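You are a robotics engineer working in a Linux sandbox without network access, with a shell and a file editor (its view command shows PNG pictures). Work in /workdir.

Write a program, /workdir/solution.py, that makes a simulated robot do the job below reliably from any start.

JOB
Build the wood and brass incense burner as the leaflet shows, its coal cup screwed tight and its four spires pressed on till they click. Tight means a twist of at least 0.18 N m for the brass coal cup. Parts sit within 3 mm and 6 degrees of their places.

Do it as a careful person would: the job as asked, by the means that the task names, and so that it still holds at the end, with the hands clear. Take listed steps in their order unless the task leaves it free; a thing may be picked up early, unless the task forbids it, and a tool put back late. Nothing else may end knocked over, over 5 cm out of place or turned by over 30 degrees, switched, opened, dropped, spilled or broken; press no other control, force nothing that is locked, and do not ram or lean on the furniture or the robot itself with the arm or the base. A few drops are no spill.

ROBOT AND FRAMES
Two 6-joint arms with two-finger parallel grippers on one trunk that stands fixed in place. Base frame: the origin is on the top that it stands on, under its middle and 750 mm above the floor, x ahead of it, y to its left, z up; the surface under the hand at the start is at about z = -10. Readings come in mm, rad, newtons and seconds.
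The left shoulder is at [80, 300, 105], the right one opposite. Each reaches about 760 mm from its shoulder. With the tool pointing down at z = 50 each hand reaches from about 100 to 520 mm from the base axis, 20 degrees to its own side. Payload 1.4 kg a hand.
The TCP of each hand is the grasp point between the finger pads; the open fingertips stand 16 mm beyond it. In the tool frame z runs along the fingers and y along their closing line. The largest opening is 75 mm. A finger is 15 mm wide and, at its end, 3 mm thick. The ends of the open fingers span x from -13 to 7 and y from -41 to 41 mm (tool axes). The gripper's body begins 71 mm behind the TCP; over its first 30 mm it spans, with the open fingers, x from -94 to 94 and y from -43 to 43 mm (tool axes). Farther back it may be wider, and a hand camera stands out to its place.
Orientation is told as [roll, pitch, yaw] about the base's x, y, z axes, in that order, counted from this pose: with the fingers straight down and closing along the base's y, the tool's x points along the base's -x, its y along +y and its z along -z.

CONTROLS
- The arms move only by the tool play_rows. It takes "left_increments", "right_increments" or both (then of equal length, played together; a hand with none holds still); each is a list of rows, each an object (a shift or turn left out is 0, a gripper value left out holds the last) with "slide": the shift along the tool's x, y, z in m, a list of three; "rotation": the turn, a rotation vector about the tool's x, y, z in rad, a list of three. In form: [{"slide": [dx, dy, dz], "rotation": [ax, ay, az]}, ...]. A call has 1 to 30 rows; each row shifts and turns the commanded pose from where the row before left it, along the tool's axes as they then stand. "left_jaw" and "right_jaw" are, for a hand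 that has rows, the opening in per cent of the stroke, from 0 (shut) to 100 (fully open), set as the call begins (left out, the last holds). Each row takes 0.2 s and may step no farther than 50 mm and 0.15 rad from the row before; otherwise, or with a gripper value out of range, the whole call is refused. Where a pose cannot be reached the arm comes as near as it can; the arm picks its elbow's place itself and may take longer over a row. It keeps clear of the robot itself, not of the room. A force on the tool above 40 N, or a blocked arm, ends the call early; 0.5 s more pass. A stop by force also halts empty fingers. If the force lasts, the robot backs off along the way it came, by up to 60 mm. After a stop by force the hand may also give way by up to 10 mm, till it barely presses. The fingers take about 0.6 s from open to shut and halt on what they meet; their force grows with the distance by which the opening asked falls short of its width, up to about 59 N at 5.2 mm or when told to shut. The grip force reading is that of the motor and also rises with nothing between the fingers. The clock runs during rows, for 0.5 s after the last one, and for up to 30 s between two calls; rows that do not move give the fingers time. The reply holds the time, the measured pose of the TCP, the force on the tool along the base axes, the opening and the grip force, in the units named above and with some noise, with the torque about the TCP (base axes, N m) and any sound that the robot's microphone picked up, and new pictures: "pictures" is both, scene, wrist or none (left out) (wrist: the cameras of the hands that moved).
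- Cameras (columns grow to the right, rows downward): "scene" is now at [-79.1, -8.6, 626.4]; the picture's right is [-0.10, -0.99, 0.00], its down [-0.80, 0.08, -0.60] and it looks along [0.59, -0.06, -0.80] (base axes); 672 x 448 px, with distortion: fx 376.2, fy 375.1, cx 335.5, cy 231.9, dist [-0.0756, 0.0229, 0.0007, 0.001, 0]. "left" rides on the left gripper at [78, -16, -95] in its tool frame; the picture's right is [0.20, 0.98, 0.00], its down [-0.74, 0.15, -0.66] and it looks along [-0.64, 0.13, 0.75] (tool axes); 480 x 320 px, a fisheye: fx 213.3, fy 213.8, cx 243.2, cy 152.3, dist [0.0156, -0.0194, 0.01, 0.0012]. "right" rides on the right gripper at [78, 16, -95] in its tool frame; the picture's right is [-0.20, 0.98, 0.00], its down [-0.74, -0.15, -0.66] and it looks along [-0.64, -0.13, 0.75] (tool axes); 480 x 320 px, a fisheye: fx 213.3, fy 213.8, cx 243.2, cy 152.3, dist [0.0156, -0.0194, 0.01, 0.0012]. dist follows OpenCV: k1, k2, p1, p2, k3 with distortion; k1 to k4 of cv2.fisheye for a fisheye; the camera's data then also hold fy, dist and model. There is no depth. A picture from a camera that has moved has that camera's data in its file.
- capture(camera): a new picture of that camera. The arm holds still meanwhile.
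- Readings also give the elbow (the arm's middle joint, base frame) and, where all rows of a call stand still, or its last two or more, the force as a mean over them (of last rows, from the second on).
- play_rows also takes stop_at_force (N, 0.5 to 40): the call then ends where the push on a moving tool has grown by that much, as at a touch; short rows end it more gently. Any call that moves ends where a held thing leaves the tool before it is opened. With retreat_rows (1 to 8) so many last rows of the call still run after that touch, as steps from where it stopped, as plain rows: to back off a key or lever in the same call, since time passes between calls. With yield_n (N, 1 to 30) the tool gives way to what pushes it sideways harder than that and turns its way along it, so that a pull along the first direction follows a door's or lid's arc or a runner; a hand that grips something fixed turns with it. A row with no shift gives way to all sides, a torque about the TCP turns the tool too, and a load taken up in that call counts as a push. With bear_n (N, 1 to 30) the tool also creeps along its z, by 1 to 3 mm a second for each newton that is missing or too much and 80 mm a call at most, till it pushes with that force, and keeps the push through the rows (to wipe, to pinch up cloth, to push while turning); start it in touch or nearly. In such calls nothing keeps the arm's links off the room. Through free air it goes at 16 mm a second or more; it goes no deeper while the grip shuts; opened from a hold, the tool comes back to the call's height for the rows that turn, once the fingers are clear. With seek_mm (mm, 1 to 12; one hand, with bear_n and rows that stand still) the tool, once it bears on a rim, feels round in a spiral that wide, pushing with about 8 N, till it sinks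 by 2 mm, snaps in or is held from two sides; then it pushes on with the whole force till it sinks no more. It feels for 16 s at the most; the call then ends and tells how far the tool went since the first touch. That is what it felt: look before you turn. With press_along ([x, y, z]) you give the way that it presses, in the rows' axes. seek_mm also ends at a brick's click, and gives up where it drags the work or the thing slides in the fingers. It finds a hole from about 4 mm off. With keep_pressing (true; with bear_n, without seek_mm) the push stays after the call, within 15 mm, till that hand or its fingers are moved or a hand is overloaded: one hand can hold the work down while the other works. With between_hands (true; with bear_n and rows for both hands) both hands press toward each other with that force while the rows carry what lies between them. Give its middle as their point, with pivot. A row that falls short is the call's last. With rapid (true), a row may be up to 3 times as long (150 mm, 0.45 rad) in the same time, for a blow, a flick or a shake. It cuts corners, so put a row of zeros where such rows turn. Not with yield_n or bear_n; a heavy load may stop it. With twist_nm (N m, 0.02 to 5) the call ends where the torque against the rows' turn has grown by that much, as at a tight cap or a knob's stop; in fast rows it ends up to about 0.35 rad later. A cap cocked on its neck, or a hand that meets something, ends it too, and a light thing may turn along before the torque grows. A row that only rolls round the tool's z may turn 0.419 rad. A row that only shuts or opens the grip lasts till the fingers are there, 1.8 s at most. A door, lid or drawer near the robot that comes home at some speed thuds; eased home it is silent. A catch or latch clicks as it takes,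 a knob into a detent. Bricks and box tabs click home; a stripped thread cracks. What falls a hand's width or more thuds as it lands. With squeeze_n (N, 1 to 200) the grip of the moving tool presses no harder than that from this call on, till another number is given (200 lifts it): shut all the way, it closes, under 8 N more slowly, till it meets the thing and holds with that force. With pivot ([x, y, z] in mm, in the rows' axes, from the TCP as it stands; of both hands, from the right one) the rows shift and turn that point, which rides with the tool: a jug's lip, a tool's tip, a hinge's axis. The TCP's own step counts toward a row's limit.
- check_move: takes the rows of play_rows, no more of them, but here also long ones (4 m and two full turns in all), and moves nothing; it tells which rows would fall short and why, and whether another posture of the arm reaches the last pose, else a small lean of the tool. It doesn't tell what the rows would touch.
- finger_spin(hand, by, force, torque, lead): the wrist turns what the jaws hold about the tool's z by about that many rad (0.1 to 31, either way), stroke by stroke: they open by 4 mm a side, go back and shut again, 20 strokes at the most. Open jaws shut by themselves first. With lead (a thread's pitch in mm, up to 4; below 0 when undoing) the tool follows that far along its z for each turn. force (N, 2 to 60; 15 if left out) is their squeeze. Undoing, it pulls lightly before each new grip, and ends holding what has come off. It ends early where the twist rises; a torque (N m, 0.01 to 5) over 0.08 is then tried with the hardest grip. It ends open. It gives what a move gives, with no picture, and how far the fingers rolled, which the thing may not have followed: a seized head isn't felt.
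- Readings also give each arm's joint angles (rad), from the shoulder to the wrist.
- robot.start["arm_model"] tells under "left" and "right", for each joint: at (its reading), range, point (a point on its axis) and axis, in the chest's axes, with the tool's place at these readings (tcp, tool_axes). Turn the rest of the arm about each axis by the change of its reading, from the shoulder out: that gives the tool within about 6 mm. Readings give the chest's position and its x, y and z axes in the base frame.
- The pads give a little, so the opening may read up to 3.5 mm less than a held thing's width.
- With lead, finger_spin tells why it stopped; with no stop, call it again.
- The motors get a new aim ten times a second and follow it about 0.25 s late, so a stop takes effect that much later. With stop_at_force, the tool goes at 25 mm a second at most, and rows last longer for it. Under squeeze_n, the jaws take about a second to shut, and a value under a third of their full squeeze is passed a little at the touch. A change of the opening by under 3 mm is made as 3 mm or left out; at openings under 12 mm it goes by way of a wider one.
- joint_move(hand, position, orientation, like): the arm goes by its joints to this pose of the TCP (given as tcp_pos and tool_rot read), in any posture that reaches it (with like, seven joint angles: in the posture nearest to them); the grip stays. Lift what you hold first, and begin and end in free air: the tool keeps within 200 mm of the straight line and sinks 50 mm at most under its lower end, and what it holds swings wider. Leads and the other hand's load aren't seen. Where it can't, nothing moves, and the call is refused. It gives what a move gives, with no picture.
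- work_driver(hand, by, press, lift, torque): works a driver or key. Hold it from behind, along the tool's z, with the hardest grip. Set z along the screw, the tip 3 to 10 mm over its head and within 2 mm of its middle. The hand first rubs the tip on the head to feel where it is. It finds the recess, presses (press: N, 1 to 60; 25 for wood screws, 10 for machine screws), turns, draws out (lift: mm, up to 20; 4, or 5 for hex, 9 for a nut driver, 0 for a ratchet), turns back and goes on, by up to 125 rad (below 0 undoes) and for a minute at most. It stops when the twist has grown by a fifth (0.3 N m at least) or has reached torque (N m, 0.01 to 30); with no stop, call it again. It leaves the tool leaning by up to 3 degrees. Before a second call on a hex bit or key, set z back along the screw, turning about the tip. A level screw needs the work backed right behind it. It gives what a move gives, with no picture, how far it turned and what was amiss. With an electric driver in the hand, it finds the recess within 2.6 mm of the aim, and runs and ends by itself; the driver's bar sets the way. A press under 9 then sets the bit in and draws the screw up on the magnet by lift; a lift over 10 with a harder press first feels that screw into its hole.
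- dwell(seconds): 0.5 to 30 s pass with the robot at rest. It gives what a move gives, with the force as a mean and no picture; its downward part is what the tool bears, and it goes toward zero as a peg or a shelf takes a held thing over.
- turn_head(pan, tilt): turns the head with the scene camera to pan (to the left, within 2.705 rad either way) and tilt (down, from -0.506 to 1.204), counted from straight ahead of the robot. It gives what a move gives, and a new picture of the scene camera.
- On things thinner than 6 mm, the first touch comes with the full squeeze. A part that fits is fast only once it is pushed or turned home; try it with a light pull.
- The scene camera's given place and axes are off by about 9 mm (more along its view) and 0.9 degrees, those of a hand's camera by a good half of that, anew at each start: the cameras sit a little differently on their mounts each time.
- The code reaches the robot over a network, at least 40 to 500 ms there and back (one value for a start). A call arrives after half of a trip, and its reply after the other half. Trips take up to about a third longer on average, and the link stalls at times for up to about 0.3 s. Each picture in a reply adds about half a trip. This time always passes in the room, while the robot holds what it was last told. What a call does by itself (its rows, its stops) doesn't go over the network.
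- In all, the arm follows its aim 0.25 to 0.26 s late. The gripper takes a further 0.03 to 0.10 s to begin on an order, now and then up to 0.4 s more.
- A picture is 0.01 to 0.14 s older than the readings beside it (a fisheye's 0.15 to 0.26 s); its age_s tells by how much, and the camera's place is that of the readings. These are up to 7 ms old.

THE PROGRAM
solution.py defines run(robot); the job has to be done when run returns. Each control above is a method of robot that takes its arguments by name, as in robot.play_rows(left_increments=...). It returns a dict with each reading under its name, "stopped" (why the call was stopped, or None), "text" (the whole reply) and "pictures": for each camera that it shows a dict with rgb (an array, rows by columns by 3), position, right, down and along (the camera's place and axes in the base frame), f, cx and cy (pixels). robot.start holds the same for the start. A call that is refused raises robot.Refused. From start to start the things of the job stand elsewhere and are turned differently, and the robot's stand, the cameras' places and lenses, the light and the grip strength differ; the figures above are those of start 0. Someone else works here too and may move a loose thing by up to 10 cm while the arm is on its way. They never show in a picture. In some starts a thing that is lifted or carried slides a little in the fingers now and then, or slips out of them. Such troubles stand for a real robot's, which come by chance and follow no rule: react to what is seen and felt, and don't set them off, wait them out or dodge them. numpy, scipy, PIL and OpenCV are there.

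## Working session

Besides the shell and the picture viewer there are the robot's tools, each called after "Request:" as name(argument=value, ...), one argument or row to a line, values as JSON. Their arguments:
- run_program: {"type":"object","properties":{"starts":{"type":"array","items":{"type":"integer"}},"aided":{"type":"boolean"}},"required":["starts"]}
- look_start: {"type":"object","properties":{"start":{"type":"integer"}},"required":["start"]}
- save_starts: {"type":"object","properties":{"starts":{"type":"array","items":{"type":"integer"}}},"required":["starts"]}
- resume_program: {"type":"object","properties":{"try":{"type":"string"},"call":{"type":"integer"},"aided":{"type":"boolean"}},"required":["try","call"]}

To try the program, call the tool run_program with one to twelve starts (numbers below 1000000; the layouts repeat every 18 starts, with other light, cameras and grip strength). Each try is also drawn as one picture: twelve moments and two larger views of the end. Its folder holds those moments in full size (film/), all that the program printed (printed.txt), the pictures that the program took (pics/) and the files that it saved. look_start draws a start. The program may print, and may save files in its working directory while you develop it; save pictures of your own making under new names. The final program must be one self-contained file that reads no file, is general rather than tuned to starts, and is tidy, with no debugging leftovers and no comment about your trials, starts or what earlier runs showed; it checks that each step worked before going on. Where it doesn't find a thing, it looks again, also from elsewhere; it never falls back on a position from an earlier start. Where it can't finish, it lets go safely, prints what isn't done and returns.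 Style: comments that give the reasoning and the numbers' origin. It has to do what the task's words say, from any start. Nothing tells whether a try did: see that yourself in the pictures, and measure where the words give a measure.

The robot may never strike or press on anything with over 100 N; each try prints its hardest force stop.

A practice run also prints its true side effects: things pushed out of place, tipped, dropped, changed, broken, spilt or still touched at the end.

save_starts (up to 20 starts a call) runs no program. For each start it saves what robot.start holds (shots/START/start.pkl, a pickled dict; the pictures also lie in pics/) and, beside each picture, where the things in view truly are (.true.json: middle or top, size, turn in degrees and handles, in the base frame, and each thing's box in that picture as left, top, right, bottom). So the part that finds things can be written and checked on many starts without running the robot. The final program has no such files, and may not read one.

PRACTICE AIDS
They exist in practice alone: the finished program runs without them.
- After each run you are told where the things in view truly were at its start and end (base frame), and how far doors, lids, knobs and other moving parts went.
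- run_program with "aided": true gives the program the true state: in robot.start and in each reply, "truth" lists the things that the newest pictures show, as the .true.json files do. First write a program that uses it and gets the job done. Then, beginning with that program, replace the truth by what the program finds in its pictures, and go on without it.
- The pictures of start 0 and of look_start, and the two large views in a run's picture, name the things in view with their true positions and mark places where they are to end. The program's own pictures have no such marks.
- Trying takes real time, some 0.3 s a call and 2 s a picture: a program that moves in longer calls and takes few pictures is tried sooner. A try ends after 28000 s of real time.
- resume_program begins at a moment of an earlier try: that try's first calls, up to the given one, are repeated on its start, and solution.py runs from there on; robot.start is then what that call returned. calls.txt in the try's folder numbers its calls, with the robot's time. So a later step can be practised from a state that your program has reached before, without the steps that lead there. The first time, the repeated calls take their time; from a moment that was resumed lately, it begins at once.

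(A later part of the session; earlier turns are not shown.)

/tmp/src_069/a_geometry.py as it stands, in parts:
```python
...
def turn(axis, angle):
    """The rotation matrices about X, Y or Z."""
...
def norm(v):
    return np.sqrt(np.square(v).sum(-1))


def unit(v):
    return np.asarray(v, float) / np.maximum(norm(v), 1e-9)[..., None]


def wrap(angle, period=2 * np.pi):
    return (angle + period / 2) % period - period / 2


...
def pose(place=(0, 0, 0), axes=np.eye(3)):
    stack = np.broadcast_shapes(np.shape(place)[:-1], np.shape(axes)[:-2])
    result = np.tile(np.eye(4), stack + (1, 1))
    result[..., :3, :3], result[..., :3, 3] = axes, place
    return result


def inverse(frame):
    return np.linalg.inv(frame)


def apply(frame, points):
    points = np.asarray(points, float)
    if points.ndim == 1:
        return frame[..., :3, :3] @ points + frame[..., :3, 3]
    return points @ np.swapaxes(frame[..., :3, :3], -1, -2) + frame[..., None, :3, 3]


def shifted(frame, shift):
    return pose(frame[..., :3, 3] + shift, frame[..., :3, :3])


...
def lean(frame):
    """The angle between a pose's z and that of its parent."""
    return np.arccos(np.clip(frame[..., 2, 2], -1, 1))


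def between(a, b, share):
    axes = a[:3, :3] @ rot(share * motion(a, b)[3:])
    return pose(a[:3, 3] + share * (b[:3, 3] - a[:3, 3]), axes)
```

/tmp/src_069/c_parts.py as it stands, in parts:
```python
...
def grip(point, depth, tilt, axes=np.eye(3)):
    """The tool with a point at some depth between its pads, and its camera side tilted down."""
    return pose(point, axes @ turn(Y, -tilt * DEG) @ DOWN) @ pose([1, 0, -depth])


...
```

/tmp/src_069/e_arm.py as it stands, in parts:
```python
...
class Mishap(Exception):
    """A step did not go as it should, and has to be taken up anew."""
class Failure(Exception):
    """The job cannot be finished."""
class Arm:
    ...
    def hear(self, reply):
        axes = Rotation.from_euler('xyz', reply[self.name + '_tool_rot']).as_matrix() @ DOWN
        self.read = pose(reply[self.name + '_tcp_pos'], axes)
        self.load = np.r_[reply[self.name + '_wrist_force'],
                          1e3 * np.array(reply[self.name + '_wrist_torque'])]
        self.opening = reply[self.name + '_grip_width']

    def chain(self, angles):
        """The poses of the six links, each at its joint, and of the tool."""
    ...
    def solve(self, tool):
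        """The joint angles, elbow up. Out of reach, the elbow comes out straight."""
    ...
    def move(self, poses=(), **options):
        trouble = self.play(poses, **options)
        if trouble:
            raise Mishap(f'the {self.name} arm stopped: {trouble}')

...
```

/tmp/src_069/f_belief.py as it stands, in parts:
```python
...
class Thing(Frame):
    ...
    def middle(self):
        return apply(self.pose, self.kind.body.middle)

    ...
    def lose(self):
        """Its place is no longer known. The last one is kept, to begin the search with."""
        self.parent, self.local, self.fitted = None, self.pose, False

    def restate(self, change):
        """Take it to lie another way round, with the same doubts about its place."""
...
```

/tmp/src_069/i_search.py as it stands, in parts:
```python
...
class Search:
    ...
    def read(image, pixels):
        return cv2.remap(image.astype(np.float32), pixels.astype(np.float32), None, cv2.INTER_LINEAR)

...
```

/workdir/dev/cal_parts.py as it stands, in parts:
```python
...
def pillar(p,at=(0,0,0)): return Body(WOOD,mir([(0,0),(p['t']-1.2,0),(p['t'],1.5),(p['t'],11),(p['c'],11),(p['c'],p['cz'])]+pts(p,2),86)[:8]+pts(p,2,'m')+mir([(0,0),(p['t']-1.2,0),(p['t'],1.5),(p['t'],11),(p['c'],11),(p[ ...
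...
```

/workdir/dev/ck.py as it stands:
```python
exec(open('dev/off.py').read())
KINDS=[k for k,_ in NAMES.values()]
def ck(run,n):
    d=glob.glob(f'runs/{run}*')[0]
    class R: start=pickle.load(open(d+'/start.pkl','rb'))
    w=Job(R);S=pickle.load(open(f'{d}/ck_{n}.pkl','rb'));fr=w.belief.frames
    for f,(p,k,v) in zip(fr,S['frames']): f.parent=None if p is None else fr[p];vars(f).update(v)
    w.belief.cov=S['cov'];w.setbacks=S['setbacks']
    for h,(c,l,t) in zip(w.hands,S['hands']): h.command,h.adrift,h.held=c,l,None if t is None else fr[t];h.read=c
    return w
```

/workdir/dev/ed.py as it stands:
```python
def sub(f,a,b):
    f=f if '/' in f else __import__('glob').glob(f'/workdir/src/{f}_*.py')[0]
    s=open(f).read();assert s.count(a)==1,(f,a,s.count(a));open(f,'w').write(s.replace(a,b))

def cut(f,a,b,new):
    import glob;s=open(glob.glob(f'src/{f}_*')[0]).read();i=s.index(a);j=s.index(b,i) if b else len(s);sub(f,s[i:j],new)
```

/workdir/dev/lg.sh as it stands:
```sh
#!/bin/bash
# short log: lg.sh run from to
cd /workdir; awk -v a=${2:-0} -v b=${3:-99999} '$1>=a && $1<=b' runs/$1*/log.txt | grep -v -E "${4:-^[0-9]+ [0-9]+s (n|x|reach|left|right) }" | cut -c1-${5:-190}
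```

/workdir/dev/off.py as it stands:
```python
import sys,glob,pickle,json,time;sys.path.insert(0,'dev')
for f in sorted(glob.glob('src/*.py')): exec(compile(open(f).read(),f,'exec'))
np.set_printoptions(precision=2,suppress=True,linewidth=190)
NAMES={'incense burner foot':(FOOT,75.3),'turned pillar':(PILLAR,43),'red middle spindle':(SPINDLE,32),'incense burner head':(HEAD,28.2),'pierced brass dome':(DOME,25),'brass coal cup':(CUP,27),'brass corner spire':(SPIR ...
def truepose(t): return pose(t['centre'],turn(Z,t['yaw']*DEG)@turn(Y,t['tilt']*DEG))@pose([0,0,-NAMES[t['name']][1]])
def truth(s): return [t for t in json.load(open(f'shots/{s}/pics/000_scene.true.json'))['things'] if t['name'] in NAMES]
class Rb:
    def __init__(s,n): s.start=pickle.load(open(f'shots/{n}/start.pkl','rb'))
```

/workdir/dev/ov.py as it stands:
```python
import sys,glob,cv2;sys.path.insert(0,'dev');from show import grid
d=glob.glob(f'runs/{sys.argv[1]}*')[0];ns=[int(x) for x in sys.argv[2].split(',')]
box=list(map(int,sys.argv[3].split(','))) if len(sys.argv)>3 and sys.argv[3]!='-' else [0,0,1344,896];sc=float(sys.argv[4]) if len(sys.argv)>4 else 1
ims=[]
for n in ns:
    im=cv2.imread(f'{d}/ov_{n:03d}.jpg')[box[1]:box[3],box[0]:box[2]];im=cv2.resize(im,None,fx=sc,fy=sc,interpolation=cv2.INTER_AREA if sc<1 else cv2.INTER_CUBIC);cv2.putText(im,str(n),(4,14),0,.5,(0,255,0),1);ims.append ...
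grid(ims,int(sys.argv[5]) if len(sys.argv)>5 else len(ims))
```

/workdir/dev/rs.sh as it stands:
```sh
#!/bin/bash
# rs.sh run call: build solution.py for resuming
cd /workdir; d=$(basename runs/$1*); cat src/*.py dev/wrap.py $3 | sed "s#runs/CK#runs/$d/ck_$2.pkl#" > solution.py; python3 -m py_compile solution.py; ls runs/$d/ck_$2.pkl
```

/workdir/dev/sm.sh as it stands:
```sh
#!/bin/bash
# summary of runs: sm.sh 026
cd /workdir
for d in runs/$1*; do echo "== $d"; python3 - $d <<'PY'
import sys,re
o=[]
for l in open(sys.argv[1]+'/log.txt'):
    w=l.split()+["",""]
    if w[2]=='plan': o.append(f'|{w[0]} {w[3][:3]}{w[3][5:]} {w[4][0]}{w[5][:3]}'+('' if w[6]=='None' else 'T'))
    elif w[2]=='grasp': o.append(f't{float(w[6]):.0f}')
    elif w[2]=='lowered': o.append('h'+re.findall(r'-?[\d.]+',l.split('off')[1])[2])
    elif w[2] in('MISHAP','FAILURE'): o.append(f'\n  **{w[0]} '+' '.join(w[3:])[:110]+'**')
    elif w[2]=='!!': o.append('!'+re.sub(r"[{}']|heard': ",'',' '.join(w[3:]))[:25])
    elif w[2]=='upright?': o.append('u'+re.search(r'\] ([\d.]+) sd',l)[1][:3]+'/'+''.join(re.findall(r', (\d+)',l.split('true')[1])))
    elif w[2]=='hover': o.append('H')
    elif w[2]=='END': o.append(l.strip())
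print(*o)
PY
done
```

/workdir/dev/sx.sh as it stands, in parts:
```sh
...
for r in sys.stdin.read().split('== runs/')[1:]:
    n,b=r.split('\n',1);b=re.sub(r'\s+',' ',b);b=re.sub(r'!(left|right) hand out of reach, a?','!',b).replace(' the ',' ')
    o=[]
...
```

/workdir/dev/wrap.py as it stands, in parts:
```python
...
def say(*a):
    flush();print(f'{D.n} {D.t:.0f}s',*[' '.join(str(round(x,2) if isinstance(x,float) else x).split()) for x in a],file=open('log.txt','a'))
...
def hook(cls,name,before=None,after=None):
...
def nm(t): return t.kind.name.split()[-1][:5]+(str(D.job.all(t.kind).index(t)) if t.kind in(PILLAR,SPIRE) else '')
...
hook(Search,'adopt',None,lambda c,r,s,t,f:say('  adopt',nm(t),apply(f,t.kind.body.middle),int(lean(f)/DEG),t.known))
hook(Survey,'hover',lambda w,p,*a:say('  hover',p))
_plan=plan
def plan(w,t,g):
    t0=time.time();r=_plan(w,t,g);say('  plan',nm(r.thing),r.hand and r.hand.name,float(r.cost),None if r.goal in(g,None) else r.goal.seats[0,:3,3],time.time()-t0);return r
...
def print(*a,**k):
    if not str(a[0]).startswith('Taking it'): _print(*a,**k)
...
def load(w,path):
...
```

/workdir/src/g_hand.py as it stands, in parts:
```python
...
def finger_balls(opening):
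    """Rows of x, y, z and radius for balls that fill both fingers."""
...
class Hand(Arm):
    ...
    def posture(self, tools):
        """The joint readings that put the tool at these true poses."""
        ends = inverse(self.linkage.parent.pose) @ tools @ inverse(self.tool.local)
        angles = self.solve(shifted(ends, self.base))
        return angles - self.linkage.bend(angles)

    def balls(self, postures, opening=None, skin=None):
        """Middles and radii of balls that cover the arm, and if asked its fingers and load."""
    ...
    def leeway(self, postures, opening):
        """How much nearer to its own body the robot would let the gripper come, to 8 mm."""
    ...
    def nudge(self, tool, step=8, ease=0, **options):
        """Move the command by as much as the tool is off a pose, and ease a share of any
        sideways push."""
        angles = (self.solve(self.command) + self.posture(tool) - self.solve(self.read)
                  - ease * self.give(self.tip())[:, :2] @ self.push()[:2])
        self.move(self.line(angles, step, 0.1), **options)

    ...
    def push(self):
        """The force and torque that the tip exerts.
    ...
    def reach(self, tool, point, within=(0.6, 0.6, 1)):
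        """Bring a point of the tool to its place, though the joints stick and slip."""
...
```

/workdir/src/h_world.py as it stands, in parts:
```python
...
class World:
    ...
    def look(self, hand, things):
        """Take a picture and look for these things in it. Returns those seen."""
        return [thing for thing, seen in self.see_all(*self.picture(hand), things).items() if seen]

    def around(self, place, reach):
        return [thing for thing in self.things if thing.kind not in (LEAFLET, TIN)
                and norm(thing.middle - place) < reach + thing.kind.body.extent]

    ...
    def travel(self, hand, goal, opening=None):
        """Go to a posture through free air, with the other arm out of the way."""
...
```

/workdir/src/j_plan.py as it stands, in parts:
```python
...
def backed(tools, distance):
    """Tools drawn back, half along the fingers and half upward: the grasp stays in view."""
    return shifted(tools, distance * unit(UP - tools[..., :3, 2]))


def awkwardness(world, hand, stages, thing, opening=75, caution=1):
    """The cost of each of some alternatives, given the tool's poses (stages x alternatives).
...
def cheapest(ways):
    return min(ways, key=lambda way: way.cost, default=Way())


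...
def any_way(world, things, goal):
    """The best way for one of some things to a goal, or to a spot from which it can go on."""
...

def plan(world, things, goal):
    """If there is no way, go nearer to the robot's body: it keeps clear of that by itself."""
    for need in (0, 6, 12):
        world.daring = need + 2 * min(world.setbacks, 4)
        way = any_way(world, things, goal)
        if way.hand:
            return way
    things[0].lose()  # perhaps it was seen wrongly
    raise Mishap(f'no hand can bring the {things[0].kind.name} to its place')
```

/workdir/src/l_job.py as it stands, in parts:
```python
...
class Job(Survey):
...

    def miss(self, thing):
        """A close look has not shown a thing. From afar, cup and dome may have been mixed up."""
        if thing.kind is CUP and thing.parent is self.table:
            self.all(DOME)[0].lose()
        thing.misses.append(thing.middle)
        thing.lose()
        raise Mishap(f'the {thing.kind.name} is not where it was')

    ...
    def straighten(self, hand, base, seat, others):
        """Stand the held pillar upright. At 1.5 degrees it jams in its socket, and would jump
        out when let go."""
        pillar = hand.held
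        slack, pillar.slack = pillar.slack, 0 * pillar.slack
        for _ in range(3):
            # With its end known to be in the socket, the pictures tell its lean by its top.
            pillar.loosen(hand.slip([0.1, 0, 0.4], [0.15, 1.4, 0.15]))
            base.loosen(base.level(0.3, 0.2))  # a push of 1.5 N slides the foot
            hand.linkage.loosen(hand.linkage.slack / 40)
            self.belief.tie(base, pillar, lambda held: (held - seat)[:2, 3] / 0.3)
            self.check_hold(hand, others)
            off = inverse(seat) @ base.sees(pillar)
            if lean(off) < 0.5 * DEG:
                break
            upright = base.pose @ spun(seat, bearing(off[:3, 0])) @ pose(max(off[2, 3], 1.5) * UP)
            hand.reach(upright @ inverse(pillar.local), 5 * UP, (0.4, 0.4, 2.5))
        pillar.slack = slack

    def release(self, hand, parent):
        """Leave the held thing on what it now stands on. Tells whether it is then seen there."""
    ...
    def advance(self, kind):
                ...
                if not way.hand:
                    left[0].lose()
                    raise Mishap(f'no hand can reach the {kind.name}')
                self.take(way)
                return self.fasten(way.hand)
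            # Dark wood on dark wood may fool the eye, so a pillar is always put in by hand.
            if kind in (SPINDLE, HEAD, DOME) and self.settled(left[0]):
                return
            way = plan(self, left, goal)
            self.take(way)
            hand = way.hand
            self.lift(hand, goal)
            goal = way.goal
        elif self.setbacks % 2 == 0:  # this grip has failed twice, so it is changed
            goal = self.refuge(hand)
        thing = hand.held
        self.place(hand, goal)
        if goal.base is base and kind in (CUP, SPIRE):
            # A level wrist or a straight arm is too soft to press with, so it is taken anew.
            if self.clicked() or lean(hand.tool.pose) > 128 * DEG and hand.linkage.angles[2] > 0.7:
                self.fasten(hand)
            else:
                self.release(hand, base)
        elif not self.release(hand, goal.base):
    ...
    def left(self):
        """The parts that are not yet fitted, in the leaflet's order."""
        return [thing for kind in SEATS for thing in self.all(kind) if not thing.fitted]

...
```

```bash
cd /workdir && python3 dev/ov.py 071_start110 133,184 150,150,810,640 0.8 2; sed -n '/    def gaps/,$p' src/h_world.py
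```

```text
    def gaps(self, points, but=()):
        """How far points are from the nearest thing."""
        gaps = np.full(points.shape[:-1], float(NEAR))
        for thing in self.things:
            if thing not in but:
                local = apply(inverse(thing.pose), points)
                for body in thing.kind.shape.bodies:
                    gaps = np.minimum(gaps, body.distance(local))
        return gaps

    def clearance(self, hand, postures, opening, but=(), skin=None):
        """How near the arm, and the skin of what it holds, come to anything in each posture."""
        middles, radii = hand.balls(postures, opening, skin)
        bulky = len(hand.cover)
        heights = middles[..., 2] - self.table.pose[2, 3]
        # Fingers and load may all but touch the table.
        heights[..., bulky:] += 14 * (heights[..., bulky:] - radii[bulky:] + 1.5)
        gaps = np.minimum(heights, self.gaps(middles, but))
        other = self.hands[hand is self.hands[0]]
        for middle, radius in zip(*other.balls(PARKED)):
            gaps[..., :bulky] = np.minimum(gaps[..., :bulky],
                                           norm(middles[..., :bulky, :] - middle) - radius - 20)
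        # The robot keeps some 8 mm off its own body, but only by its readings.
        return np.min([(gaps - radii).min(-1), hand.leeway(postures, opening) + self.daring,
                       hand.leeway(postures + hand.linkage.bend(postures), opening) + 8], 0)

    def stops(self, hand, end):
        """Postures by which a way may leave its end: over it, round about, and drawn in."""
        shifts = np.vstack([np.outer([40, 80, 130, 190, 260], UP),
                            self.dice.normal(UP, 0.8, (40, 3)) * np.linspace(20, 140, 40)[:, None]])
        raised = np.clip(hand.solve(shifted(hand.chain(end)[-1], shifts)),
                         np.minimum(end, LOWEST + 0.1), np.maximum(end, HIGHEST - 0.06))
        return np.vstack([raised, [end[0], -0.25, 1.4, 1.3, 0, 0], [end[0], *PARKED[1:]]])

    def route(self, hand, goal, opening):
        """Postures that lead to a goal high over the things, by the shortest way that is clear."""
        ends = np.array([hand.solve(hand.command), goal])
        skin = apply(hand.held.local, hand.held.kind.skin) if hand.held else None
        places = hand.chain(ends)[-1][:, :3, 3]
        tight = self.clearance(hand, ends, opening, [hand.held], skin)

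        def risk(postures):
            """The cost of coming within 30 mm of things, or within 110 mm of the table, where
            one may have been moved to. Less is asked near the way's ends."""
            tools = hand.chain(postures)[-1]
            offsets = tools[:, None, :3, 3] - places
            gaps = self.clearance(hand, postures, opening, [hand.held], skin)
            wish = np.minimum(30, (tight + 0.25 * norm(offsets)).min(1))
            low = apply(tools, [[0, 0, 16]] if skin is None else skin)[..., 2].min(1)
            sunk = np.minimum(110, 0.8 * norm(offsets[..., :2]).min(1)) - low
            return np.where(gaps < np.minimum(wish - 3, wish / 3), np.inf,
                            np.maximum(wish - gaps - 2, 0) / 4 + np.maximum(sunk, 0) / 20)

        stops = np.vstack([ends] + [self.stops(hand, end) for end in ends])
        lengths, risks = norm(stops[:, None] - stops) + 0.15, risk(stops)
        # A leg is checked in full only once it is part of the way that seems best.
        costs, checked = lengths + np.maximum(risks[:, None], risks), set()
        while True:
            totals, onward = dijkstra(costs, indices=1, return_predecessors=True)
            if np.isinf(totals[0]):
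                raise Mishap(f'there is no clear way for the {hand.name} arm')
            way = [0]
            while way[-1] != 1:
                way.append(onward[way[-1]])
            legs = set(zip(way, way[1:])) - checked
            if not legs:
                return stops[way[1:]]
            for a, b in legs:
                leg = np.linspace(stops[a], stops[b], int(lengths[a, b] / 0.035))
                costs[a, b] = costs[b, a] = lengths[a, b] + risk(leg).max()
            checked |= legs

    def travel(self, hand, goal, opening=None):
        """Go to a posture through free air, with the other arm out of the way."""
        other = self.hands[hand is self.hands[0]]
        if goal is not PARKED:
            self.park(other)
        for _ in range(3):
            way = self.route(hand, goal, max(hand.opening, opening or 0))
            trouble = hand.play(hand.sweep(way, *((30, 0.11) if hand.held else ())), opening, 1)
            if not trouble:
                return hand.anchor()
            if self.reply['stopped']:  # a row that merely fell short is worth another try
                break
        raise Mishap(f'the {hand.name} arm stopped: {trouble}')

    def park(self, hand):
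        if not hand.parked():
            self.travel(hand, PARKED)
```

View /workdir/v/a.png

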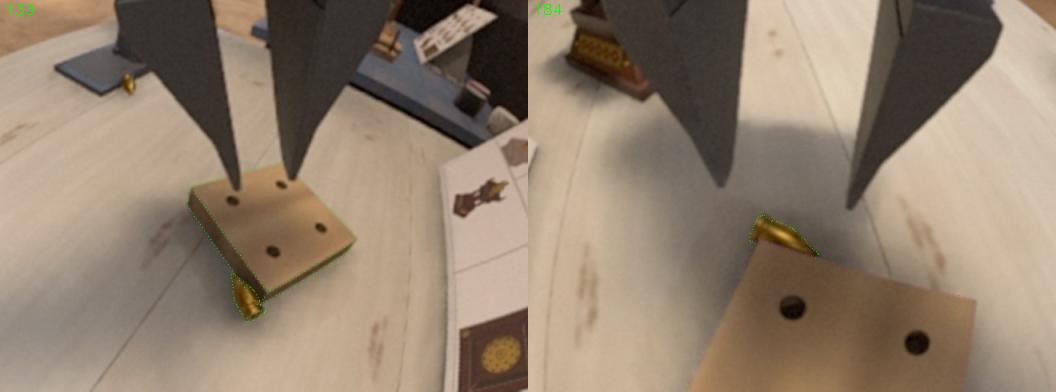

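```bash
cd /workdir && sed -n '/^class Thing/,$p' src/f_belief.py; sed -n '1,/def take_stock/p' src/k_survey.py
```

```text
class Thing(Frame):
    """A thing of some kind. It has no parent as long as its place is not known."""

    def __init__(self, belief, kind):
        super().__init__(belief, None, pose(), variances(1, 1))
        self.kind, self.fitted = kind, False
        self.upset = False  # whether it may lie in another way than the usual one
        self.misses = []  # the places where a close look did not show it

    @property
    def known(self):
        return self.parent.known if isinstance(self.parent, Thing) else bool(self.parent)

    @property
    def middle(self):
        return apply(self.pose, self.kind.body.middle)

    def level(self, shift, degrees, unevenness=0.01):
        """The covariance of its sliding and turning on a level face."""
        return restated(variances([shift, shift, unevenness], [unevenness, unevenness, degrees]),
                        inverse(self.pose) @ pose(self.middle))

    def missed(self, place):
        """How often a close look has not shown it near a place."""
        return sum(norm((place - at)[:2]) < 25 for at in self.misses)

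    def lose(self):
        """Its place is no longer known. The last one is kept, to begin the search with."""
        self.parent, self.local, self.fitted = None, self.pose, False

    def restate(self, change):
        """Take it to lie another way round, with the same doubts about its place."""
        slopes = np.eye(len(self.belief.cov))
        slopes[self.slot, self.slot] = adjoint(inverse(change))
        self.belief.cov = slopes @ self.belief.cov @ slopes.T
        self.local, self.slack = self.local @ change, restated(self.slack, inverse(change))


# --------------------------------------------------------------------------------------
# Looking round for the things, at the start and whenever one is not where it was.
# --------------------------------------------------------------------------------------

PANS = (0, 0.75, -0.75)  # with a tilt of 0.95 rad these views cover all that the arms reach
TOUR = [(250, 0)] + [(x, y * side) for side in (1, -1) for x, y in
                     ((450, 130), (250, 280), (430, 450), (220, 560), (0, 520), (80, 130))]
# A pillar that has hopped in its socket may stick there on the end of its tenon, leaning.
WEDGED = np.concatenate([pose((TENON - 3) * UP, turn(Z, SPINS[::step]) @ turn(Y, tilt * DEG))
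                         for tilt, step in ((11, 3), (21, 2))])


class Survey(World):

    def vacant(self, thing, base, seats):
        """The seats on a base that no other thing of the same kind has taken."""
        taken = [base.sees(other)[:2, 3] for other in self.all(thing.kind)
                 if other.parent is base and other is not thing]
        return [seat for seat in seats if all(norm(seat[:2, 3] - place) > 15 for place in taken)]

    def seat(self, thing, base, seat):
        thing.put(base, seat, variances([0.4, 0.4, 1], 0.3 if thing.kind is PILLAR else 1))
        thing.slack = variances(2, 3)

    def scan(self, hand=None):
        """Take a picture, and look in it for the things whose places are not known."""
        view, camera = self.picture(hand)
        self.see_all(view, camera, self.around(camera.pose[:3, 3], 300 if hand else np.inf))
        leaflet, = self.all(LEAFLET)
        if not hand and not leaflet.known:
            Search(self, view, camera).find_leaflet(leaflet)
        Search(self, view, camera).find_parts()
        for thing in self.stock:
            if hand and thing.kind in SEATS and not thing.parent:
                self.try_seats(view, camera, thing)

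    def try_seats(self, view, camera, thing):
        """What has got away from the fingers may have dropped into a seat."""
        for kind, seats in [SEATS[thing.kind]] + [(HOLDER, HOLDER_SEATS)] * (thing.kind is PILLAR):
            base, = self.all(kind)
            for seat in self.vacant(thing, base, seats) if base in view.confirmed else ():
                last = thing.local
                self.seat(thing, base, seat)
                if thing.kind is PILLAR:
                    self.orient(view, camera, thing, WEDGED, variances([1, 1, 2], 4))
                if (self.see(view, camera, thing) or 0) > 0.6 + 0.05 * thing.missed(thing.middle):
                    return
                thing.parent, thing.local = None, last

    def face(self, pan):
        self.call('turn_head', pan=float(pan), tilt=0.95)

    def hover(self, place, hands=None):
        """Bring a free hand's camera to some 270 mm from a place. Returns that hand."""
        choices = []
        for hand, tilt in itertools.product(hands or self.hands, (-35, -15, 5, 22, 40)):
            tools = (pose(place, turn(Z, SPINS)) @ grip(0 * UP, 0, tilt)
                     @ pose(1.2 * hand.camera.local[:3, 3]))
            costs = awkwardness(self, hand, [tools], None) + (np.inf if hand.held else 0)
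            choices.append(Way(costs.min() + max(tilt, 0) / 20, hand=hand, tool=tools[costs.argmin()]))
        best = cheapest(choices)
        if np.isinf(best.cost):
            raise Mishap('no hand can look there')
        self.travel(best.hand, best.hand.posture(best.tool), 75)
        return best.hand

    def close_views(self, thing):
        """Go through the views nearest at hand, each time giving the hand whose camera has it,
        or None for the scene camera."""
        yield from [hand for hand in self.hands if not hand.parked()] + [None]
        if thing.pose[:2, 3].any():  # it has been seen before: under that place, and on the burner
            burner = [other.middle for other in self.things if other.rides_on(*self.all(FOOT))]
            for place in [thing.middle * [1, 1, 0] + 60 * UP] + sorted(burner, key=UP.dot)[-1:]:
                with contextlib.suppress(Mishap):
                    yield self.hover(place)

    def wide_views(self):
        """Likewise through views of the whole table."""
        for hand in self.hands:
            self.park(hand)
        for pan in PANS:
            yield self.face(pan)
        for hand, swivel in itertools.product(self.hands, (1.0, -0.7)):  # parked arms hide a strip
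            with contextlib.suppress(Mishap):
                self.travel(hand, PARKED + swivel * hand.side * np.eye(6)[0])
                yield self.face(PANS[hand.side])
        for x, y in TOUR:
            with contextlib.suppress(Mishap):
                yield self.hover([x, y, 60])

    def find(self, thing):
        """Look from more and more places till a thing is found, then face the burner again."""
        if thing.known:
            return
        for _ in range(2):
            for hand in itertools.chain(self.close_views(thing), self.wide_views()):
                self.scan(hand)
                if thing.known:
                    return self.face(bearing(self.all(FOOT)[0].middle - self.eye.pose[:3, 3]))
            # It may have been knocked over, or taken for another part: all those are sought anew.
            thing.upset = True
            for other in self.stock:
                if other.parent is self.table and other.kind in SEATS:
                    other.lose()
        raise Failure(f'the {thing.kind.name} cannot be found')

    def take_stock(self):
```

```bash
cd /workdir && python3 - <<'E'
exec(open('dev/ed.py').read())
cut('j','def plan(',None,'''def plan(world, things, goal):
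    """If there is no way, go nearer to the robot's body: it keeps clear of that by itself."""
    for need in (0, 6, 12):
        world.daring = need + 2 * min(world.setbacks, 4)
        way = any_way(world, things, goal)
        if way.hand:
            break
    return way


def way_to_shove(world, thing):
    """The best stroke of the shut fingertips, from one pose of the tool to an end, that pushes
    a hemmed-in thing some 45 mm towards the open."""
    skin, ways = apply(thing.pose, thing.kind.skin), []
    under = np.r_[thing.middle[:2], world.table.pose[2, 3]]
    for ahead in turn(Z, SPINS)[..., X]:
        path = skin + np.outer([0, 15, 30, 45], ahead)[:, None]
        gaps = np.min([world.gaps(path, [thing])]
                      + [body.distance(path) for body in FIXTURES], (0, 2))
        if gaps.min() < min(gaps[0], 0) - 4:  # it may graze along a wall, but not run into it
            continue
        gain = min(gaps[-1], 30) / 8 + ahead @ unit([300, 0, 0] - under)
        behind = 12 - ((skin - under) @ ahead).min()
        stroke = (behind + 35) * ahead
        for hand, tilt in itertools.product(world.hands, (-40, -20, 0, 20, 40)):
            start = under - behind * ahead + (3 + 5.5 * abs(np.sin(tilt * DEG))) * UP
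            tools = grip(start, 16, tilt, turn(Z, SPINS[::2]))
            stages = [tools, backed(tools, 50), shifted(tools, stroke / 2), shifted(tools, stroke)]
            costs = awkwardness(world, hand, stages, thing, 0) + (tilt / 40) ** 2 - gain
            if np.isfinite(costs.min()):
                tool = tools[costs.argmin()]
                ways.append(Way(costs.min(), thing, hand, shifted(tool, stroke), tool))
    return cheapest(ways)


''')
sub('l','''    def miss(self, thing):''','''    def shove(self, thing):
        """Push a thing away from whatever keeps the fingers from getting round it."""
        way, place = way_to_shove(self, thing), thing.middle
        if not way.hand:
            return
        hand = way.hand
        self.travel(hand, hand.posture(backed(way.tool, 50)), 30)
        for distance in (20, 0):
            if thing not in self.look(hand, self.around(thing.middle, 110)):
                self.miss(thing)
            start, end = shifted(np.array([way.tool, way.end]), thing.middle - place)
            hand.nudge(backed(start, 20), still=1)
        hand.move(opening=0, still=5)
        hand.reach(start, hand.tip(), (2, 2, 2))
        for share in np.linspace(0, 1, 9)[1:]:  # slowly, so that it does not roll far
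            if norm(hand.push()[:3]) < 4:
                hand.nudge(between(start, end, share), step=2)
        thing.upset = True

    def miss(self, thing):''')
sub('l','''        for distance in (20, 0):
            if thing not in self.look''','''        for _ in range(2):
            if thing not in self.look''')
sub('l','''            way = plan(self, left, goal)
''','''            way = plan(self, left, goal)
            if not way.hand or way.cost > 7 and self.setbacks % 4 == 3:
                thing = way.thing or left[0]
                if self.setbacks and thing.parent is self.table:
                    self.shove(thing)
                thing.lose()  # and if it has not moved, perhaps it was seen wrongly
                raise Mishap(f'no hand can bring the {kind.name} to its place')
''')
sub('l','''            hand.reach(upright @ inverse(pillar.local), 5 * UP, (0.4, 0.4, 2.5))
        pillar.slack = slack
''','''            hand.reach(upright @ inverse(pillar.local), 5 * UP, (0.4, 0.4, 2.5))
        pillar.slack = slack
        pillar.restate(pose(-max(off[2, 3], 0) * UP))  # it drops the last bit when it is let go
''')
E
cat > dev/t1.py <<'E'
exec(open('dev/ck.py').read())
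import time
np.set_printoptions(precision=1,suppress=True,linewidth=200)
w=ck('071_start110',839);t=w.all(SPIRE)[2];t0=time.time();y=way_to_shove(w,t);print(y.cost,y.hand.name,t.middle,apply(y.tool,16*UP),apply(y.end,16*UP),180-lean(y.tool)/DEG,time.time()-t0)
E
python3 dev/t1.py; sed -i 's/say(.  plan.,nm(r.thing),/say("  plan",r.thing and nm(r.thing),/' dev/wrap.py; dev/rs.sh 071_start110 835; dev/sm.sh 055_start76 | cut -c1-600 | head -8
```

```text
-1.2726817871527616 left [330.   74.5   2.1] [356.3  82.3  -2.2] [295.3  66.   -2.2] 0.0 0.6326425075531006
runs/071_start110/ck_835.pkl
== runs/055_start76
|429 pil0 r1.7 
  **438 the pillar needs another grip  ** |442 pil0 r2.0 
  **447 the pillar is not where it was  ** H |456 pil2 r2.4 t64 h-0.4 u0.2/0 |491 pil3 l1.0 t77 h1.3 u0.5/1 u6.6/1 u0.2/4 |550 pil0 r3.9 t64 h0.6 u0.2/179 |584 pil1 r7.6 !right hand out of reach,  !right hand out of reach,  !right hand out of reach,  
  **588 the right arm stopped: row 2 (row 2: the arm would meet the robot's body; short by 3.0 mm and 0.087 rad)  ** |592 pil1 l7.1 !left hand out of reach, a 
  **600 the left arm stopped: row 2 (row 2: the arm would meet the robot's body; short by 8.0 mm and 0.0 rad)  ** |604 pil1 l5.9 !left hand out of reach, a !left hand out of reach, a !left hand out of reach, a 
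  **607 the left arm stopped: row 1 (row 1: the arm would meet the robot's body; short by 5.0 mm and 0.035 rad)  ** |610 pil1 l8.0 !left hand out of reach, a !left hand out of reach, a !left hand out of reach, a 
  **613 the left arm stopped: row 1 (row 1: the arm would meet the robot's body; short by 4.0 mm and 0.035 rad)  ** |616 pil1 r9.6 !right hand out of reach,  !right hand out of reach,  !right hand out of reach,  
```

Request:
resume_program(
  try="071_start110",
  call=835,
  aided=true,
)

```text
start 110: the program ran to its end; ended at 1598 s after 164 calls; force stops 0; side effects: none; picture: runs/077_start110/film.png
truly, at the start (base frame, mm): incense burner foot middle [428.0, -143.0, 68.0], turned 141.0 degrees; turned pillar middle [362.0, 153.0, 45.0], turned -120.0 degrees; turned pillar middle [336.0, 108.0, 45.0], turned -120.0 degrees; turned pillar middle [317.0, 179.0, 45.0], turned -120.0 degrees; turned pillar middle [291.0, 134.0, 45.0], turned -120.0 degrees; red middle spindle middle [429.0, 222.0, 25.0], turned 26.0 degrees; incense burner head middle [223.0, -119.0, 21.0], turned -140.0 degrees; pierced brass dome middle [355.0, -340.0, 18.0], turned 133.0 degrees; brass coal cup middle [496.0, -365.0, 20.0], turned 179.0 degrees; brass corner spire middle [116.0, 221.0, 0.0], turned -45.0 degrees; brass corner spire middle [182.0, 229.0, 0.0], turned -96.0 degrees; brass corner spire middle [309.0, 40.0, 0.0], turned 145.0 degrees; brass corner spire middle [207.0, 99.0, 0.0], turned 38.0 degrees; pillar holder middle [327.0, 144.0, 3.0], turned -120.0 degrees; leaflet middle [599.0, 186.0, 125.0], turned -90.0 degrees; tin of brass polish middle [705.0, -492.0, 7.0], turned -77.0 degrees
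truly, at the end (base frame, mm): incense burner foot middle [427.0, -140.0, 68.0], turned 139.0 degrees; turned pillar middle [424.0, -97.0, 79.0], turned -101.0 degrees; turned pillar middle [430.0, -182.0, 79.0], turned -87.0 degrees; turned pillar middle [385.0, -143.0, 79.0], turned -176.0 degrees; turned pillar middle [469.0, -137.0, 79.0], turned 169.0 degrees; red middle spindle middle [427.0, -140.0, 79.0], turned -36.0 degrees; incense burner head middle [427.0, -140.0, 138.0], turned 138.0 degrees; pierced brass dome middle [427.0, -139.0, 204.0], turned 152.0 degrees; brass coal cup middle [427.0, -140.0, 159.0], turned 110.0 degrees; brass corner spire middle [432.0, -214.0, 175.0], turned -165.0 degrees; brass corner spire middle [423.0, -65.0, 175.0], turned 131.0 degrees; brass corner spire middle [502.0, -135.0, 175.0], turned -149.0 degrees; brass corner spire middle [353.0, -144.0, 175.0], turned 121.0 degrees
BUILT
```

```bash
cd /workdir && dev/sm.sh 077; cat > dev/x9.py <<'E'
_adv=Job.advance
def xa(s,k):
    if k is HEAD: raise Failure('done')
    _adv(s,k)
Job.advance=xa
E
python3 - <<'E'
exec(open('dev/ed.py').read())
sub('dev/wrap.py',"hook(Survey,'hover'","hook(Job,'shove',lambda w,t:say('  !! shove',nm(t),t.middle))\nhook(Survey,'hover'")
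E
dev/rs.sh 055_start76 584 dev/x9.py
```

```text
== runs/077_start110
|839 Non Ninf 
  **858 no hand can bring the spire to its place  ** H |864 Non Ninf 
  **882 no hand can bring the spire to its place  ** |886 spi2 l4.2 t90 h1.4 |925 spi2 r4.4 t30 h-0.3 !snap   |966 dom r0.0 t35 h-1.4 999 1598s END cpu 23.44
runs/055_start76/ck_584.pkl
```

```bash
cd /workdir && head -3 runs/055_start76/calls.txt; tail -1 runs/055_start76/calls.txt; dev/lg.sh 055_start76 584 600 ' n |reach|lower| x ' 150 | head; dev/lg.sh 071_start119 320 345 ' n |reach|lower| x |pic' 200 | head -20
```

```text
1 2.0 s play_rows
2 6.2 s play_rows
3 7.2 s joint_move
695 1107.9 s play_rows
584 853s   pic53 r: foot+85(0.0,0.0) spind+72(0.0,-0.0) pilla0+0(0.0,-0.2) pilla2+92(0.0,0.0) pilla3+96(0.0,-0.0)
584 853s ADVANCE pillar
584 853s plan pilla1 right 7.68 None 0.5
588 872s MISHAP the right arm stopped: row 2 (row 2: the arm would meet the robot's body; short by 3.0 mm and 0.087 rad)
588 872s DISENGAGE
591 876s   pic54 r: foot+95(0.5,0.1)
592 876s   pic55 s: spind+87(0.1,0.0) pilla0+86(0.7,0.6) pilla2+94(0.1,-0.0) pilla3+91(0.1,-0.0)
592 876s ADVANCE pillar
592 876s plan pilla1 left 7.19 None 0.49
599 901s   pic56 l: pilla1+95(1.4,1.4)
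325 478s adopt pilla0 [-103.4 -606. 8.8] 90 True
326 480s ADVANCE pillar
326 480s plan pilla1 right 2.77 None 0.21
329 503s MISHAP the right arm stopped: row 1 (row 1: the arm would meet the robot's body; short by 40.0 mm and 0.052 rad)
329 503s DISENGAGE
332 505s ADVANCE pillar
332 505s plan pilla1 right 2.7 None 0.23
335 509s MISHAP the right arm stopped: row 1 (row 1: the arm would meet the robot's body; short by 5.0 mm and 0.017 rad)
335 509s DISENGAGE
338 511s hover [334.1 -53.9 60. ]
338 511s MISHAP there is no clear way for the right arm
338 511s hover [361.2 -84. 82.9]
341 541s MISHAP the right arm stopped: row 1 (row 1: the arm would meet the robot's body; short by 32.0 mm and 0.035 rad)
341 541s ADVANCE pillar
341 541s plan pilla1 right 2.96 None 0.21
344 544s MISHAP the right arm stopped: row 1 (row 1: the arm would meet the robot's body; short by 5.0 mm and 0.017 rad)
344 544s DISENGAGE
```

```bash
cd /workdir && cat > dev/t1.py <<'E'
exec(open('dev/ck.py').read())
np.set_printoptions(precision=2,suppress=True,linewidth=200)
rec=pickle.load(open('runs/071_start119/rec.pkl','rb'));w=ck('071_start119',332);h=w.hands[1]
for n in range(320,336):
    name,kw,r=rec[n]
    if name=='capture': continue
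    h.hear(r);q=h.solve(h.read);print(n,name,[k[0]+str(len(v)) for k,v in kw.items() if 'incr' in k],q,h.read[:3,3].round(),h.leeway(q,h.opening).round(),[str(r[k])[:70] for k in r if 'out of reach' in k])
E
python3 dev/t1.py
```

```text
320 joint_move [] [-0.   -0.69  1.79  0.41  0.   -0.  ] [ 345. -300.  444.] 44.0 []
321 play_rows ['r30'] [ 0.41  0.23  1.45  1.31  0.59 -1.73] [346. -37. 209.] 44.0 []
322 play_rows ['r3'] [ 0.41  0.24  1.45  1.31  0.6  -1.75] [344. -35. 207.] 44.0 []
323 joint_move [] [ 0.41  0.24  1.45  1.31  0.6  -1.75] [344. -35. 207.] 44.0 []
326 turn_head [] [ 0.41  0.24  1.45  1.31  0.6  -1.75] [344. -35. 207.] 44.0 []
327 play_rows ['r30'] [ 1.93  0.73  0.54  1.47  0.38 -1.12] [-201.  114.  227.] 36.0 ["row 30 (row 30: the arm would meet the robot's body; short by 24.0 mm "]
328 play_rows ['r23'] [ 1.93  0.73  0.54  1.47  0.38 -1.12] [-201.  113.  227.] 36.0 ["row 1 (row 1: the arm would meet the robot's body; short by 5.0 mm and"]
329 play_rows ['r20'] [ 1.93  0.73  0.54  1.47  0.38 -1.12] [-201.  113.  227.] 36.0 ["row 1 (row 1: the arm would meet the robot's body; short by 40.0 mm an"]
330 play_rows ['r5'] [ 1.93  0.73  0.55  1.46  0.38 -1.12] [-201.  113.  225.] 36.0 []
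333 play_rows ['r24'] [ 1.93  0.73  0.55  1.46  0.38 -1.12] [-201.  113.  226.] 36.0 ["row 1 (row 1: the arm would meet the robot's body; short by 4.0 mm and"]
334 play_rows ['r23'] [ 1.93  0.73  0.55  1.46  0.38 -1.12] [-201.  113.  226.] 36.0 ["row 1 (row 1: the arm would meet the robot's body; short by 6.0 mm and"]
335 play_rows ['r25'] [ 1.93  0.73  0.55  1.46  0.38 -1.12] [-201.  113.  226.] 36.0 ["row 1 (row 1: the arm would meet the robot's body; short by 5.0 mm and"]
```

Request:
resume_program(
  try="055_start76",
  call=584,
  aided=true,
)

```text
start 76: the program ran to its end; ended at 1115 s after 112 calls; force stops 0; side effects: none; picture: runs/078_start76/film.png
truly, at the start (base frame, mm): incense burner foot middle [284.0, -118.0, 73.0], turned 11.0 degrees; turned pillar middle [373.0, 164.0, 50.0], turned -90.0 degrees; turned pillar middle [373.0, 112.0, 50.0], turned -90.0 degrees; turned pillar middle [321.0, 164.0, 50.0], turned -90.0 degrees; turned pillar middle [321.0, 112.0, 50.0], turned -90.0 degrees; red middle spindle middle [359.0, 292.0, 30.0], turned -28.0 degrees; incense burner head middle [249.0, -399.0, 26.0], turned -147.0 degrees; pierced brass dome middle [513.0, -202.0, 23.0], turned 109.0 degrees; brass coal cup middle [522.0, -103.0, 25.0], turned 49.0 degrees; brass corner spire middle [335.0, -11.0, 6.0], turned -158.0 degrees; brass corner spire middle [323.0, 239.0, 6.0], turned 90.0 degrees; brass corner spire middle [158.0, 38.0, 6.0], turned 113.0 degrees; brass corner spire middle [310.0, 316.0, 6.0], turned 32.0 degrees; pillar holder middle [347.0, 138.0, 8.0], turned -90.0 degrees; leaflet middle [597.0, 206.0, 131.0], turned -107.0 degrees; tin of brass polish middle [647.0, -496.0, 12.0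], turned -84.0 degrees
truly, at the end (base frame, mm): incense burner foot middle [282.0, -134.0, 73.0], turned 9.0 degrees; turned pillar middle [316.0, -159.0, 84.0], turned 127.0 degrees; turned pillar middle [307.0, -100.0, 84.0], turned -32.0 degrees; turned pillar middle [80.0, -187.0, 7.0], turned -114.0 degrees; turned pillar middle [257.0, -169.0, 84.0], turned -64.0 degrees; red middle spindle middle [283.0, -134.0, 84.0], turned -98.0 degrees; incense burner head middle [249.0, -399.0, 26.0], turned -147.0 degrees; pierced brass dome middle [513.0, -202.0, 23.0], turned 109.0 degrees; brass coal cup middle [522.0, -103.0, 25.0], turned 49.0 degrees; brass corner spire middle [335.0, -11.0, 6.0], turned -158.0 degrees; brass corner spire middle [323.0, 239.0, 6.0], turned 90.0 degrees; brass corner spire middle [158.0, 38.0, 6.0], turned 113.0 degrees; brass corner spire middle [310.0, 316.0, 6.0], turned 32.0 degrees
FAILURE too many moves have failed
```

```bash
cd /workdir && dev/sm.sh 078 | sed -E 's/!(left|right) hand out of reach, a?/!/g; s/the arm would meet the robot.s body/BODY/' | cut -c1-170; ls runs/078_start76 | grep ov_ | wc -l; python3 dev/ov.py 078 3 - 0.7
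```

```text
== runs/078_start76
|585 pil1 r7.6 ! ! ! 
  **589 the right arm stopped: row 1 (row 1: BODY; short by 2.0 mm and 0.052 rad)  ** |593 pil1 l7.1 ! 
  **601 the left arm stopped: row 2 (row 2: BODY; short by 4.0 mm and 0.0 rad)  ** |605 pil1 l6.3 ! ! ! 
  **608 the left arm stopped: row 1 (row 1: BODY; short by 11.0 mm and 0.105 rad)  ** |612 pil1 l9.0 !shove pilla1 [ 79.3 -191. ! ! ! 
  **623 the right arm stopped: row 2 (row 2: BODY; short by 4.0 mm and 0.017 rad)  ** !stopped: "stopped in row  
  **625 the right arm stopped: stopped in row 1 (right hand): the arm was blocked (hand on the robot's body); the comm** |627 pil1 l8.9 ! ! ! 
  **634 the left arm stopped: row 1 (row 1: BODY; short by 24.0 mm and 0.087 rad)  ** |637 pil1 r8.6 ! ! ! 
  **644 the right arm stopped: row 1 (row 1: BODY; short by 41.0 mm and 0.07 rad)  ** |647 pil1 r10. ! ! ! 
  **650 the right arm stopped: row 1 (row 1: BODY; short by 36.0 mm and 0.07 rad)  ** |653 pil1 l10. !shove pilla1 [ 79.3 -191. ! ! ! 
  **656 the right arm stopped: row 1 (row 1: BODY; short by 11.0 mm and 0.035 rad)  ** H H |666 pil1 l10. ! 
  **674 the left arm stopped: row 3 (row 3: BODY; short by 8.0 mm and 0.0 rad)  ** |678 pil1 l10. ! ! ! 
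  **681 the left arm stopped: row 1 (row 1: BODY; short by 15.0 mm and 0.052 rad)  ** |685 pil1 r11. ! ! ! 
  **692 the right arm stopped: row 1 (row 1: BODY; short by 19.0 mm and 0.087 rad)  ** 
  **693 too many moves have failed  ** 696 1115s END cpu 19.58
27
```

View /workdir/v/a.png

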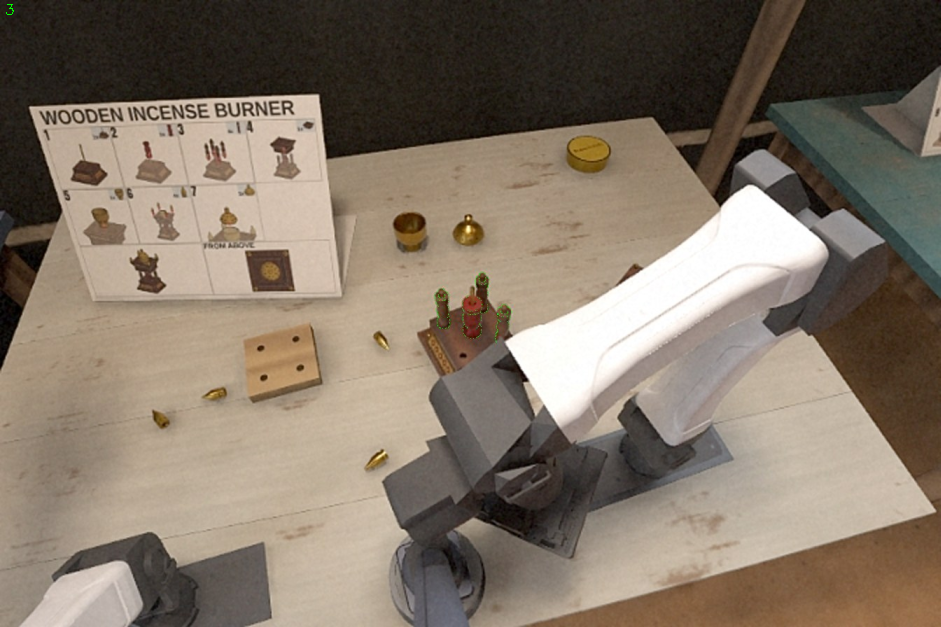

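```bash
cd /workdir && cat > dev/t1.py <<'E'
exec(open('dev/ck.py').read())
np.set_printoptions(precision=2,suppress=True,linewidth=200)
w=ck('071_start119',332)
def arm(h,q):
    *links,tool=h.chain(q)
    G=np.array([[b.distance(apply(links[l],[p]))[0]-r for b in FIXTURES] for l,p,r in ARM_BALLS if l in(2,3)])
    i=np.unravel_index(G.argmin(),G.shape);return round(G.min()),tuple(map(int,i))
def grp(h,q):
    tool=h.chain(q)[-1];balls = np.vstack([finger_balls(round(h.opening))]+ [[*place, radius] for link, place, radius in h.cover if link == 6])
    G=np.array([b.distance(apply(tool,balls[:,:3]))-balls[:,3] for b in FIXTURES]);i=np.unravel_index(G.argmin(),G.shape);return round(G.min()),int(i[0]),balls[i[1],:3].round().astype(int)
seen=[];ok=[]
for d in sorted(glob.glob('runs/07[18]*')+glob.glob('runs/066*')+glob.glob('runs/055_start76')):
    rec=pickle.load(open(d+'/rec.pkl','rb'))
    for n,(name,kw,r) in enumerate(rec):
        if name!='play_rows': continue
        h=w.hands['right_increments' in kw];h.hear(r);q=h.solve(h.read)
        t=[str(r[k]) for k in r if 'out of reach' in k]
        if t and 'body' in t[0]:
            if any(norm(q-p)<.15 for p in seen): continue
            seen.append(q);print(d[5:],n,h.name[0],q,h.read[:3,3].round(),h.leeway(q,h.opening).round(),grp(h,q),arm(h,q))
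        elif not t and h.read[0,3]<170: ok.append(arm(h,q))
print(sorted(set(ok))[:12])
E
python3 dev/t1.py
```

```text
055_start76 163 r [ 1.74 -0.12  2.17  1.33  0.08  0.69] [  51. -157.   79.] 12.0 (17, 9, array([ 3, 20, 14])) (-28, (6, 0))
055_start76 177 l [-1.72  0.45  1.57  0.85  0.14 -1.8 ] [  57. -160.   70.] 6.0 (11, 9, array([ 3, 20, 14])) (-43, (2, 1))
055_start76 182 l [-1.84  0.48  1.49  1.01  0.37 -1.7 ] [  45. -142.   90.] 26.0 (31, 0, array([-86, -38, -63])) (-78, (2, 1))
055_start76 198 r [ 1.76 -0.13  2.08  1.38 -0.15  0.77] [  83. -132.  107.] 14.0 (20, 0, array([-78, -22, -82])) (-46, (6, 1))
055_start76 208 l [-1.83  0.54  1.49  0.98  0.62 -1.47] [  78. -142.   96.] 29.0 (34, 9, array([-5, 20, 14])) (-81, (2, 1))
055_start76 218 r [ 1.79 -0.16  2.09  1.34 -0.09  0.63] [  65. -131.  106.] 10.0 (14, 0, array([-86, -38, -63])) (-48, (6, 1))
055_start76 244 l [-1.81  0.43  1.64  0.72  0.37 -1.73] [  53. -166.   83.] 4.0 (9, 9, array([-5, 20, 14])) (-67, (3, 1))
055_start76 263 r [ 2.02  0.04  2.22  1.32 -0.13  0.76] [  50. -160.   60.] 14.0 (19, 9, array([ 3, 10, 14])) (-36, (4, 1))
066_start110 399 r [ 1.94 -0.21  2.07  1.38  0.02 -0.27] [  -8. -166.  116.] 11.0 (16, 1, array([ -44,    0, -125])) (-50, (6, 1))
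066_start110 400 r [ 2.05 -0.2   2.11  1.37  0.04 -0.38] [ -28. -182.  107.] 21.0 (26, 1, array([ -44,    0, -125])) (-36, (6, 1))
066_start110 409 l [-1.81  0.32  1.61  0.49  0.27  0.44] [ -31. -174.  121.] 15.0 (20, 1, array([ -44,    0, -125])) (-74, (3, 1))
066_start110 431 l [-1.92  0.61  0.81  1.4   0.52 -1.83] [  11. -189.  233.] 16.0 (21, 1, array([-86, -58, -63])) (-97, (2, 1))
066_start110 575 r [ 1.94  0.67  0.64  1.46  0.39 -1.24] [-203.  101.  233.] 25.0 (30, 1, array([ -44,    0, -125])) (-94, (2, 1))
066_start114 452 r [ 0.42 -0.82  2.14  1.21  0.24  0.31] [ 188. -215.  183.] 10.0 (15, 3, array([  85,   17, -105])) (46, (0, 1))
071_start119 327 r [ 1.93  0.73  0.54  1.47  0.38 -1.12] [-201.  114.  227.] 36.0 (41, 1, array([ -44,    0, -125])) (-96, (2, 1))
071_start128 605 l [-0.78  0.3   2.19  1.37 -0.05  0.13] [124. 217.  46.] 1.0 (6, 4, array([  3, -15,  14])) (46, (0, 1))
078_start76 32 r [ 1.48 -0.12  2.23  1.31  0.14 -0.36] [  34. -172.   78.] 3.0 (8, 9, array([  3, -17,  14])) (28, (6, 0))
078_start76 39 r [ 1.51 -0.05  2.35  1.11  0.15 -0.38] [  27. -171.   33.] 4.0 (9, 9, array([  3, -17,  14])) (21, (6, 0))
078_start76 58 r [ 1.79 -0.16  2.13  1.42 -0.23  0.98] [  99. -142.  110.] 30.0 (35, 1, array([ -44,    0, -125])) (-40, (6, 1))
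078_start76 71 r [ 1.26 -0.24  2.33  1.31  0.21 -0.65] [  35. -178.   78.] -8.0 (-3, 9, array([  3, -17,  14])) (46, (0, 1))
[(-96, (2, 1)), (-95, (2, 1)), (-93, (2, 1)), (-92, (2, 1)), (-88, (2, 1)), (-82, (2, 1)), (-81, (2, 1)), (-80, (2, 1)), (-74, (3, 1)), (-68, (3, 1)), (-67, (3, 1)), (-49, (6, 1))]
```

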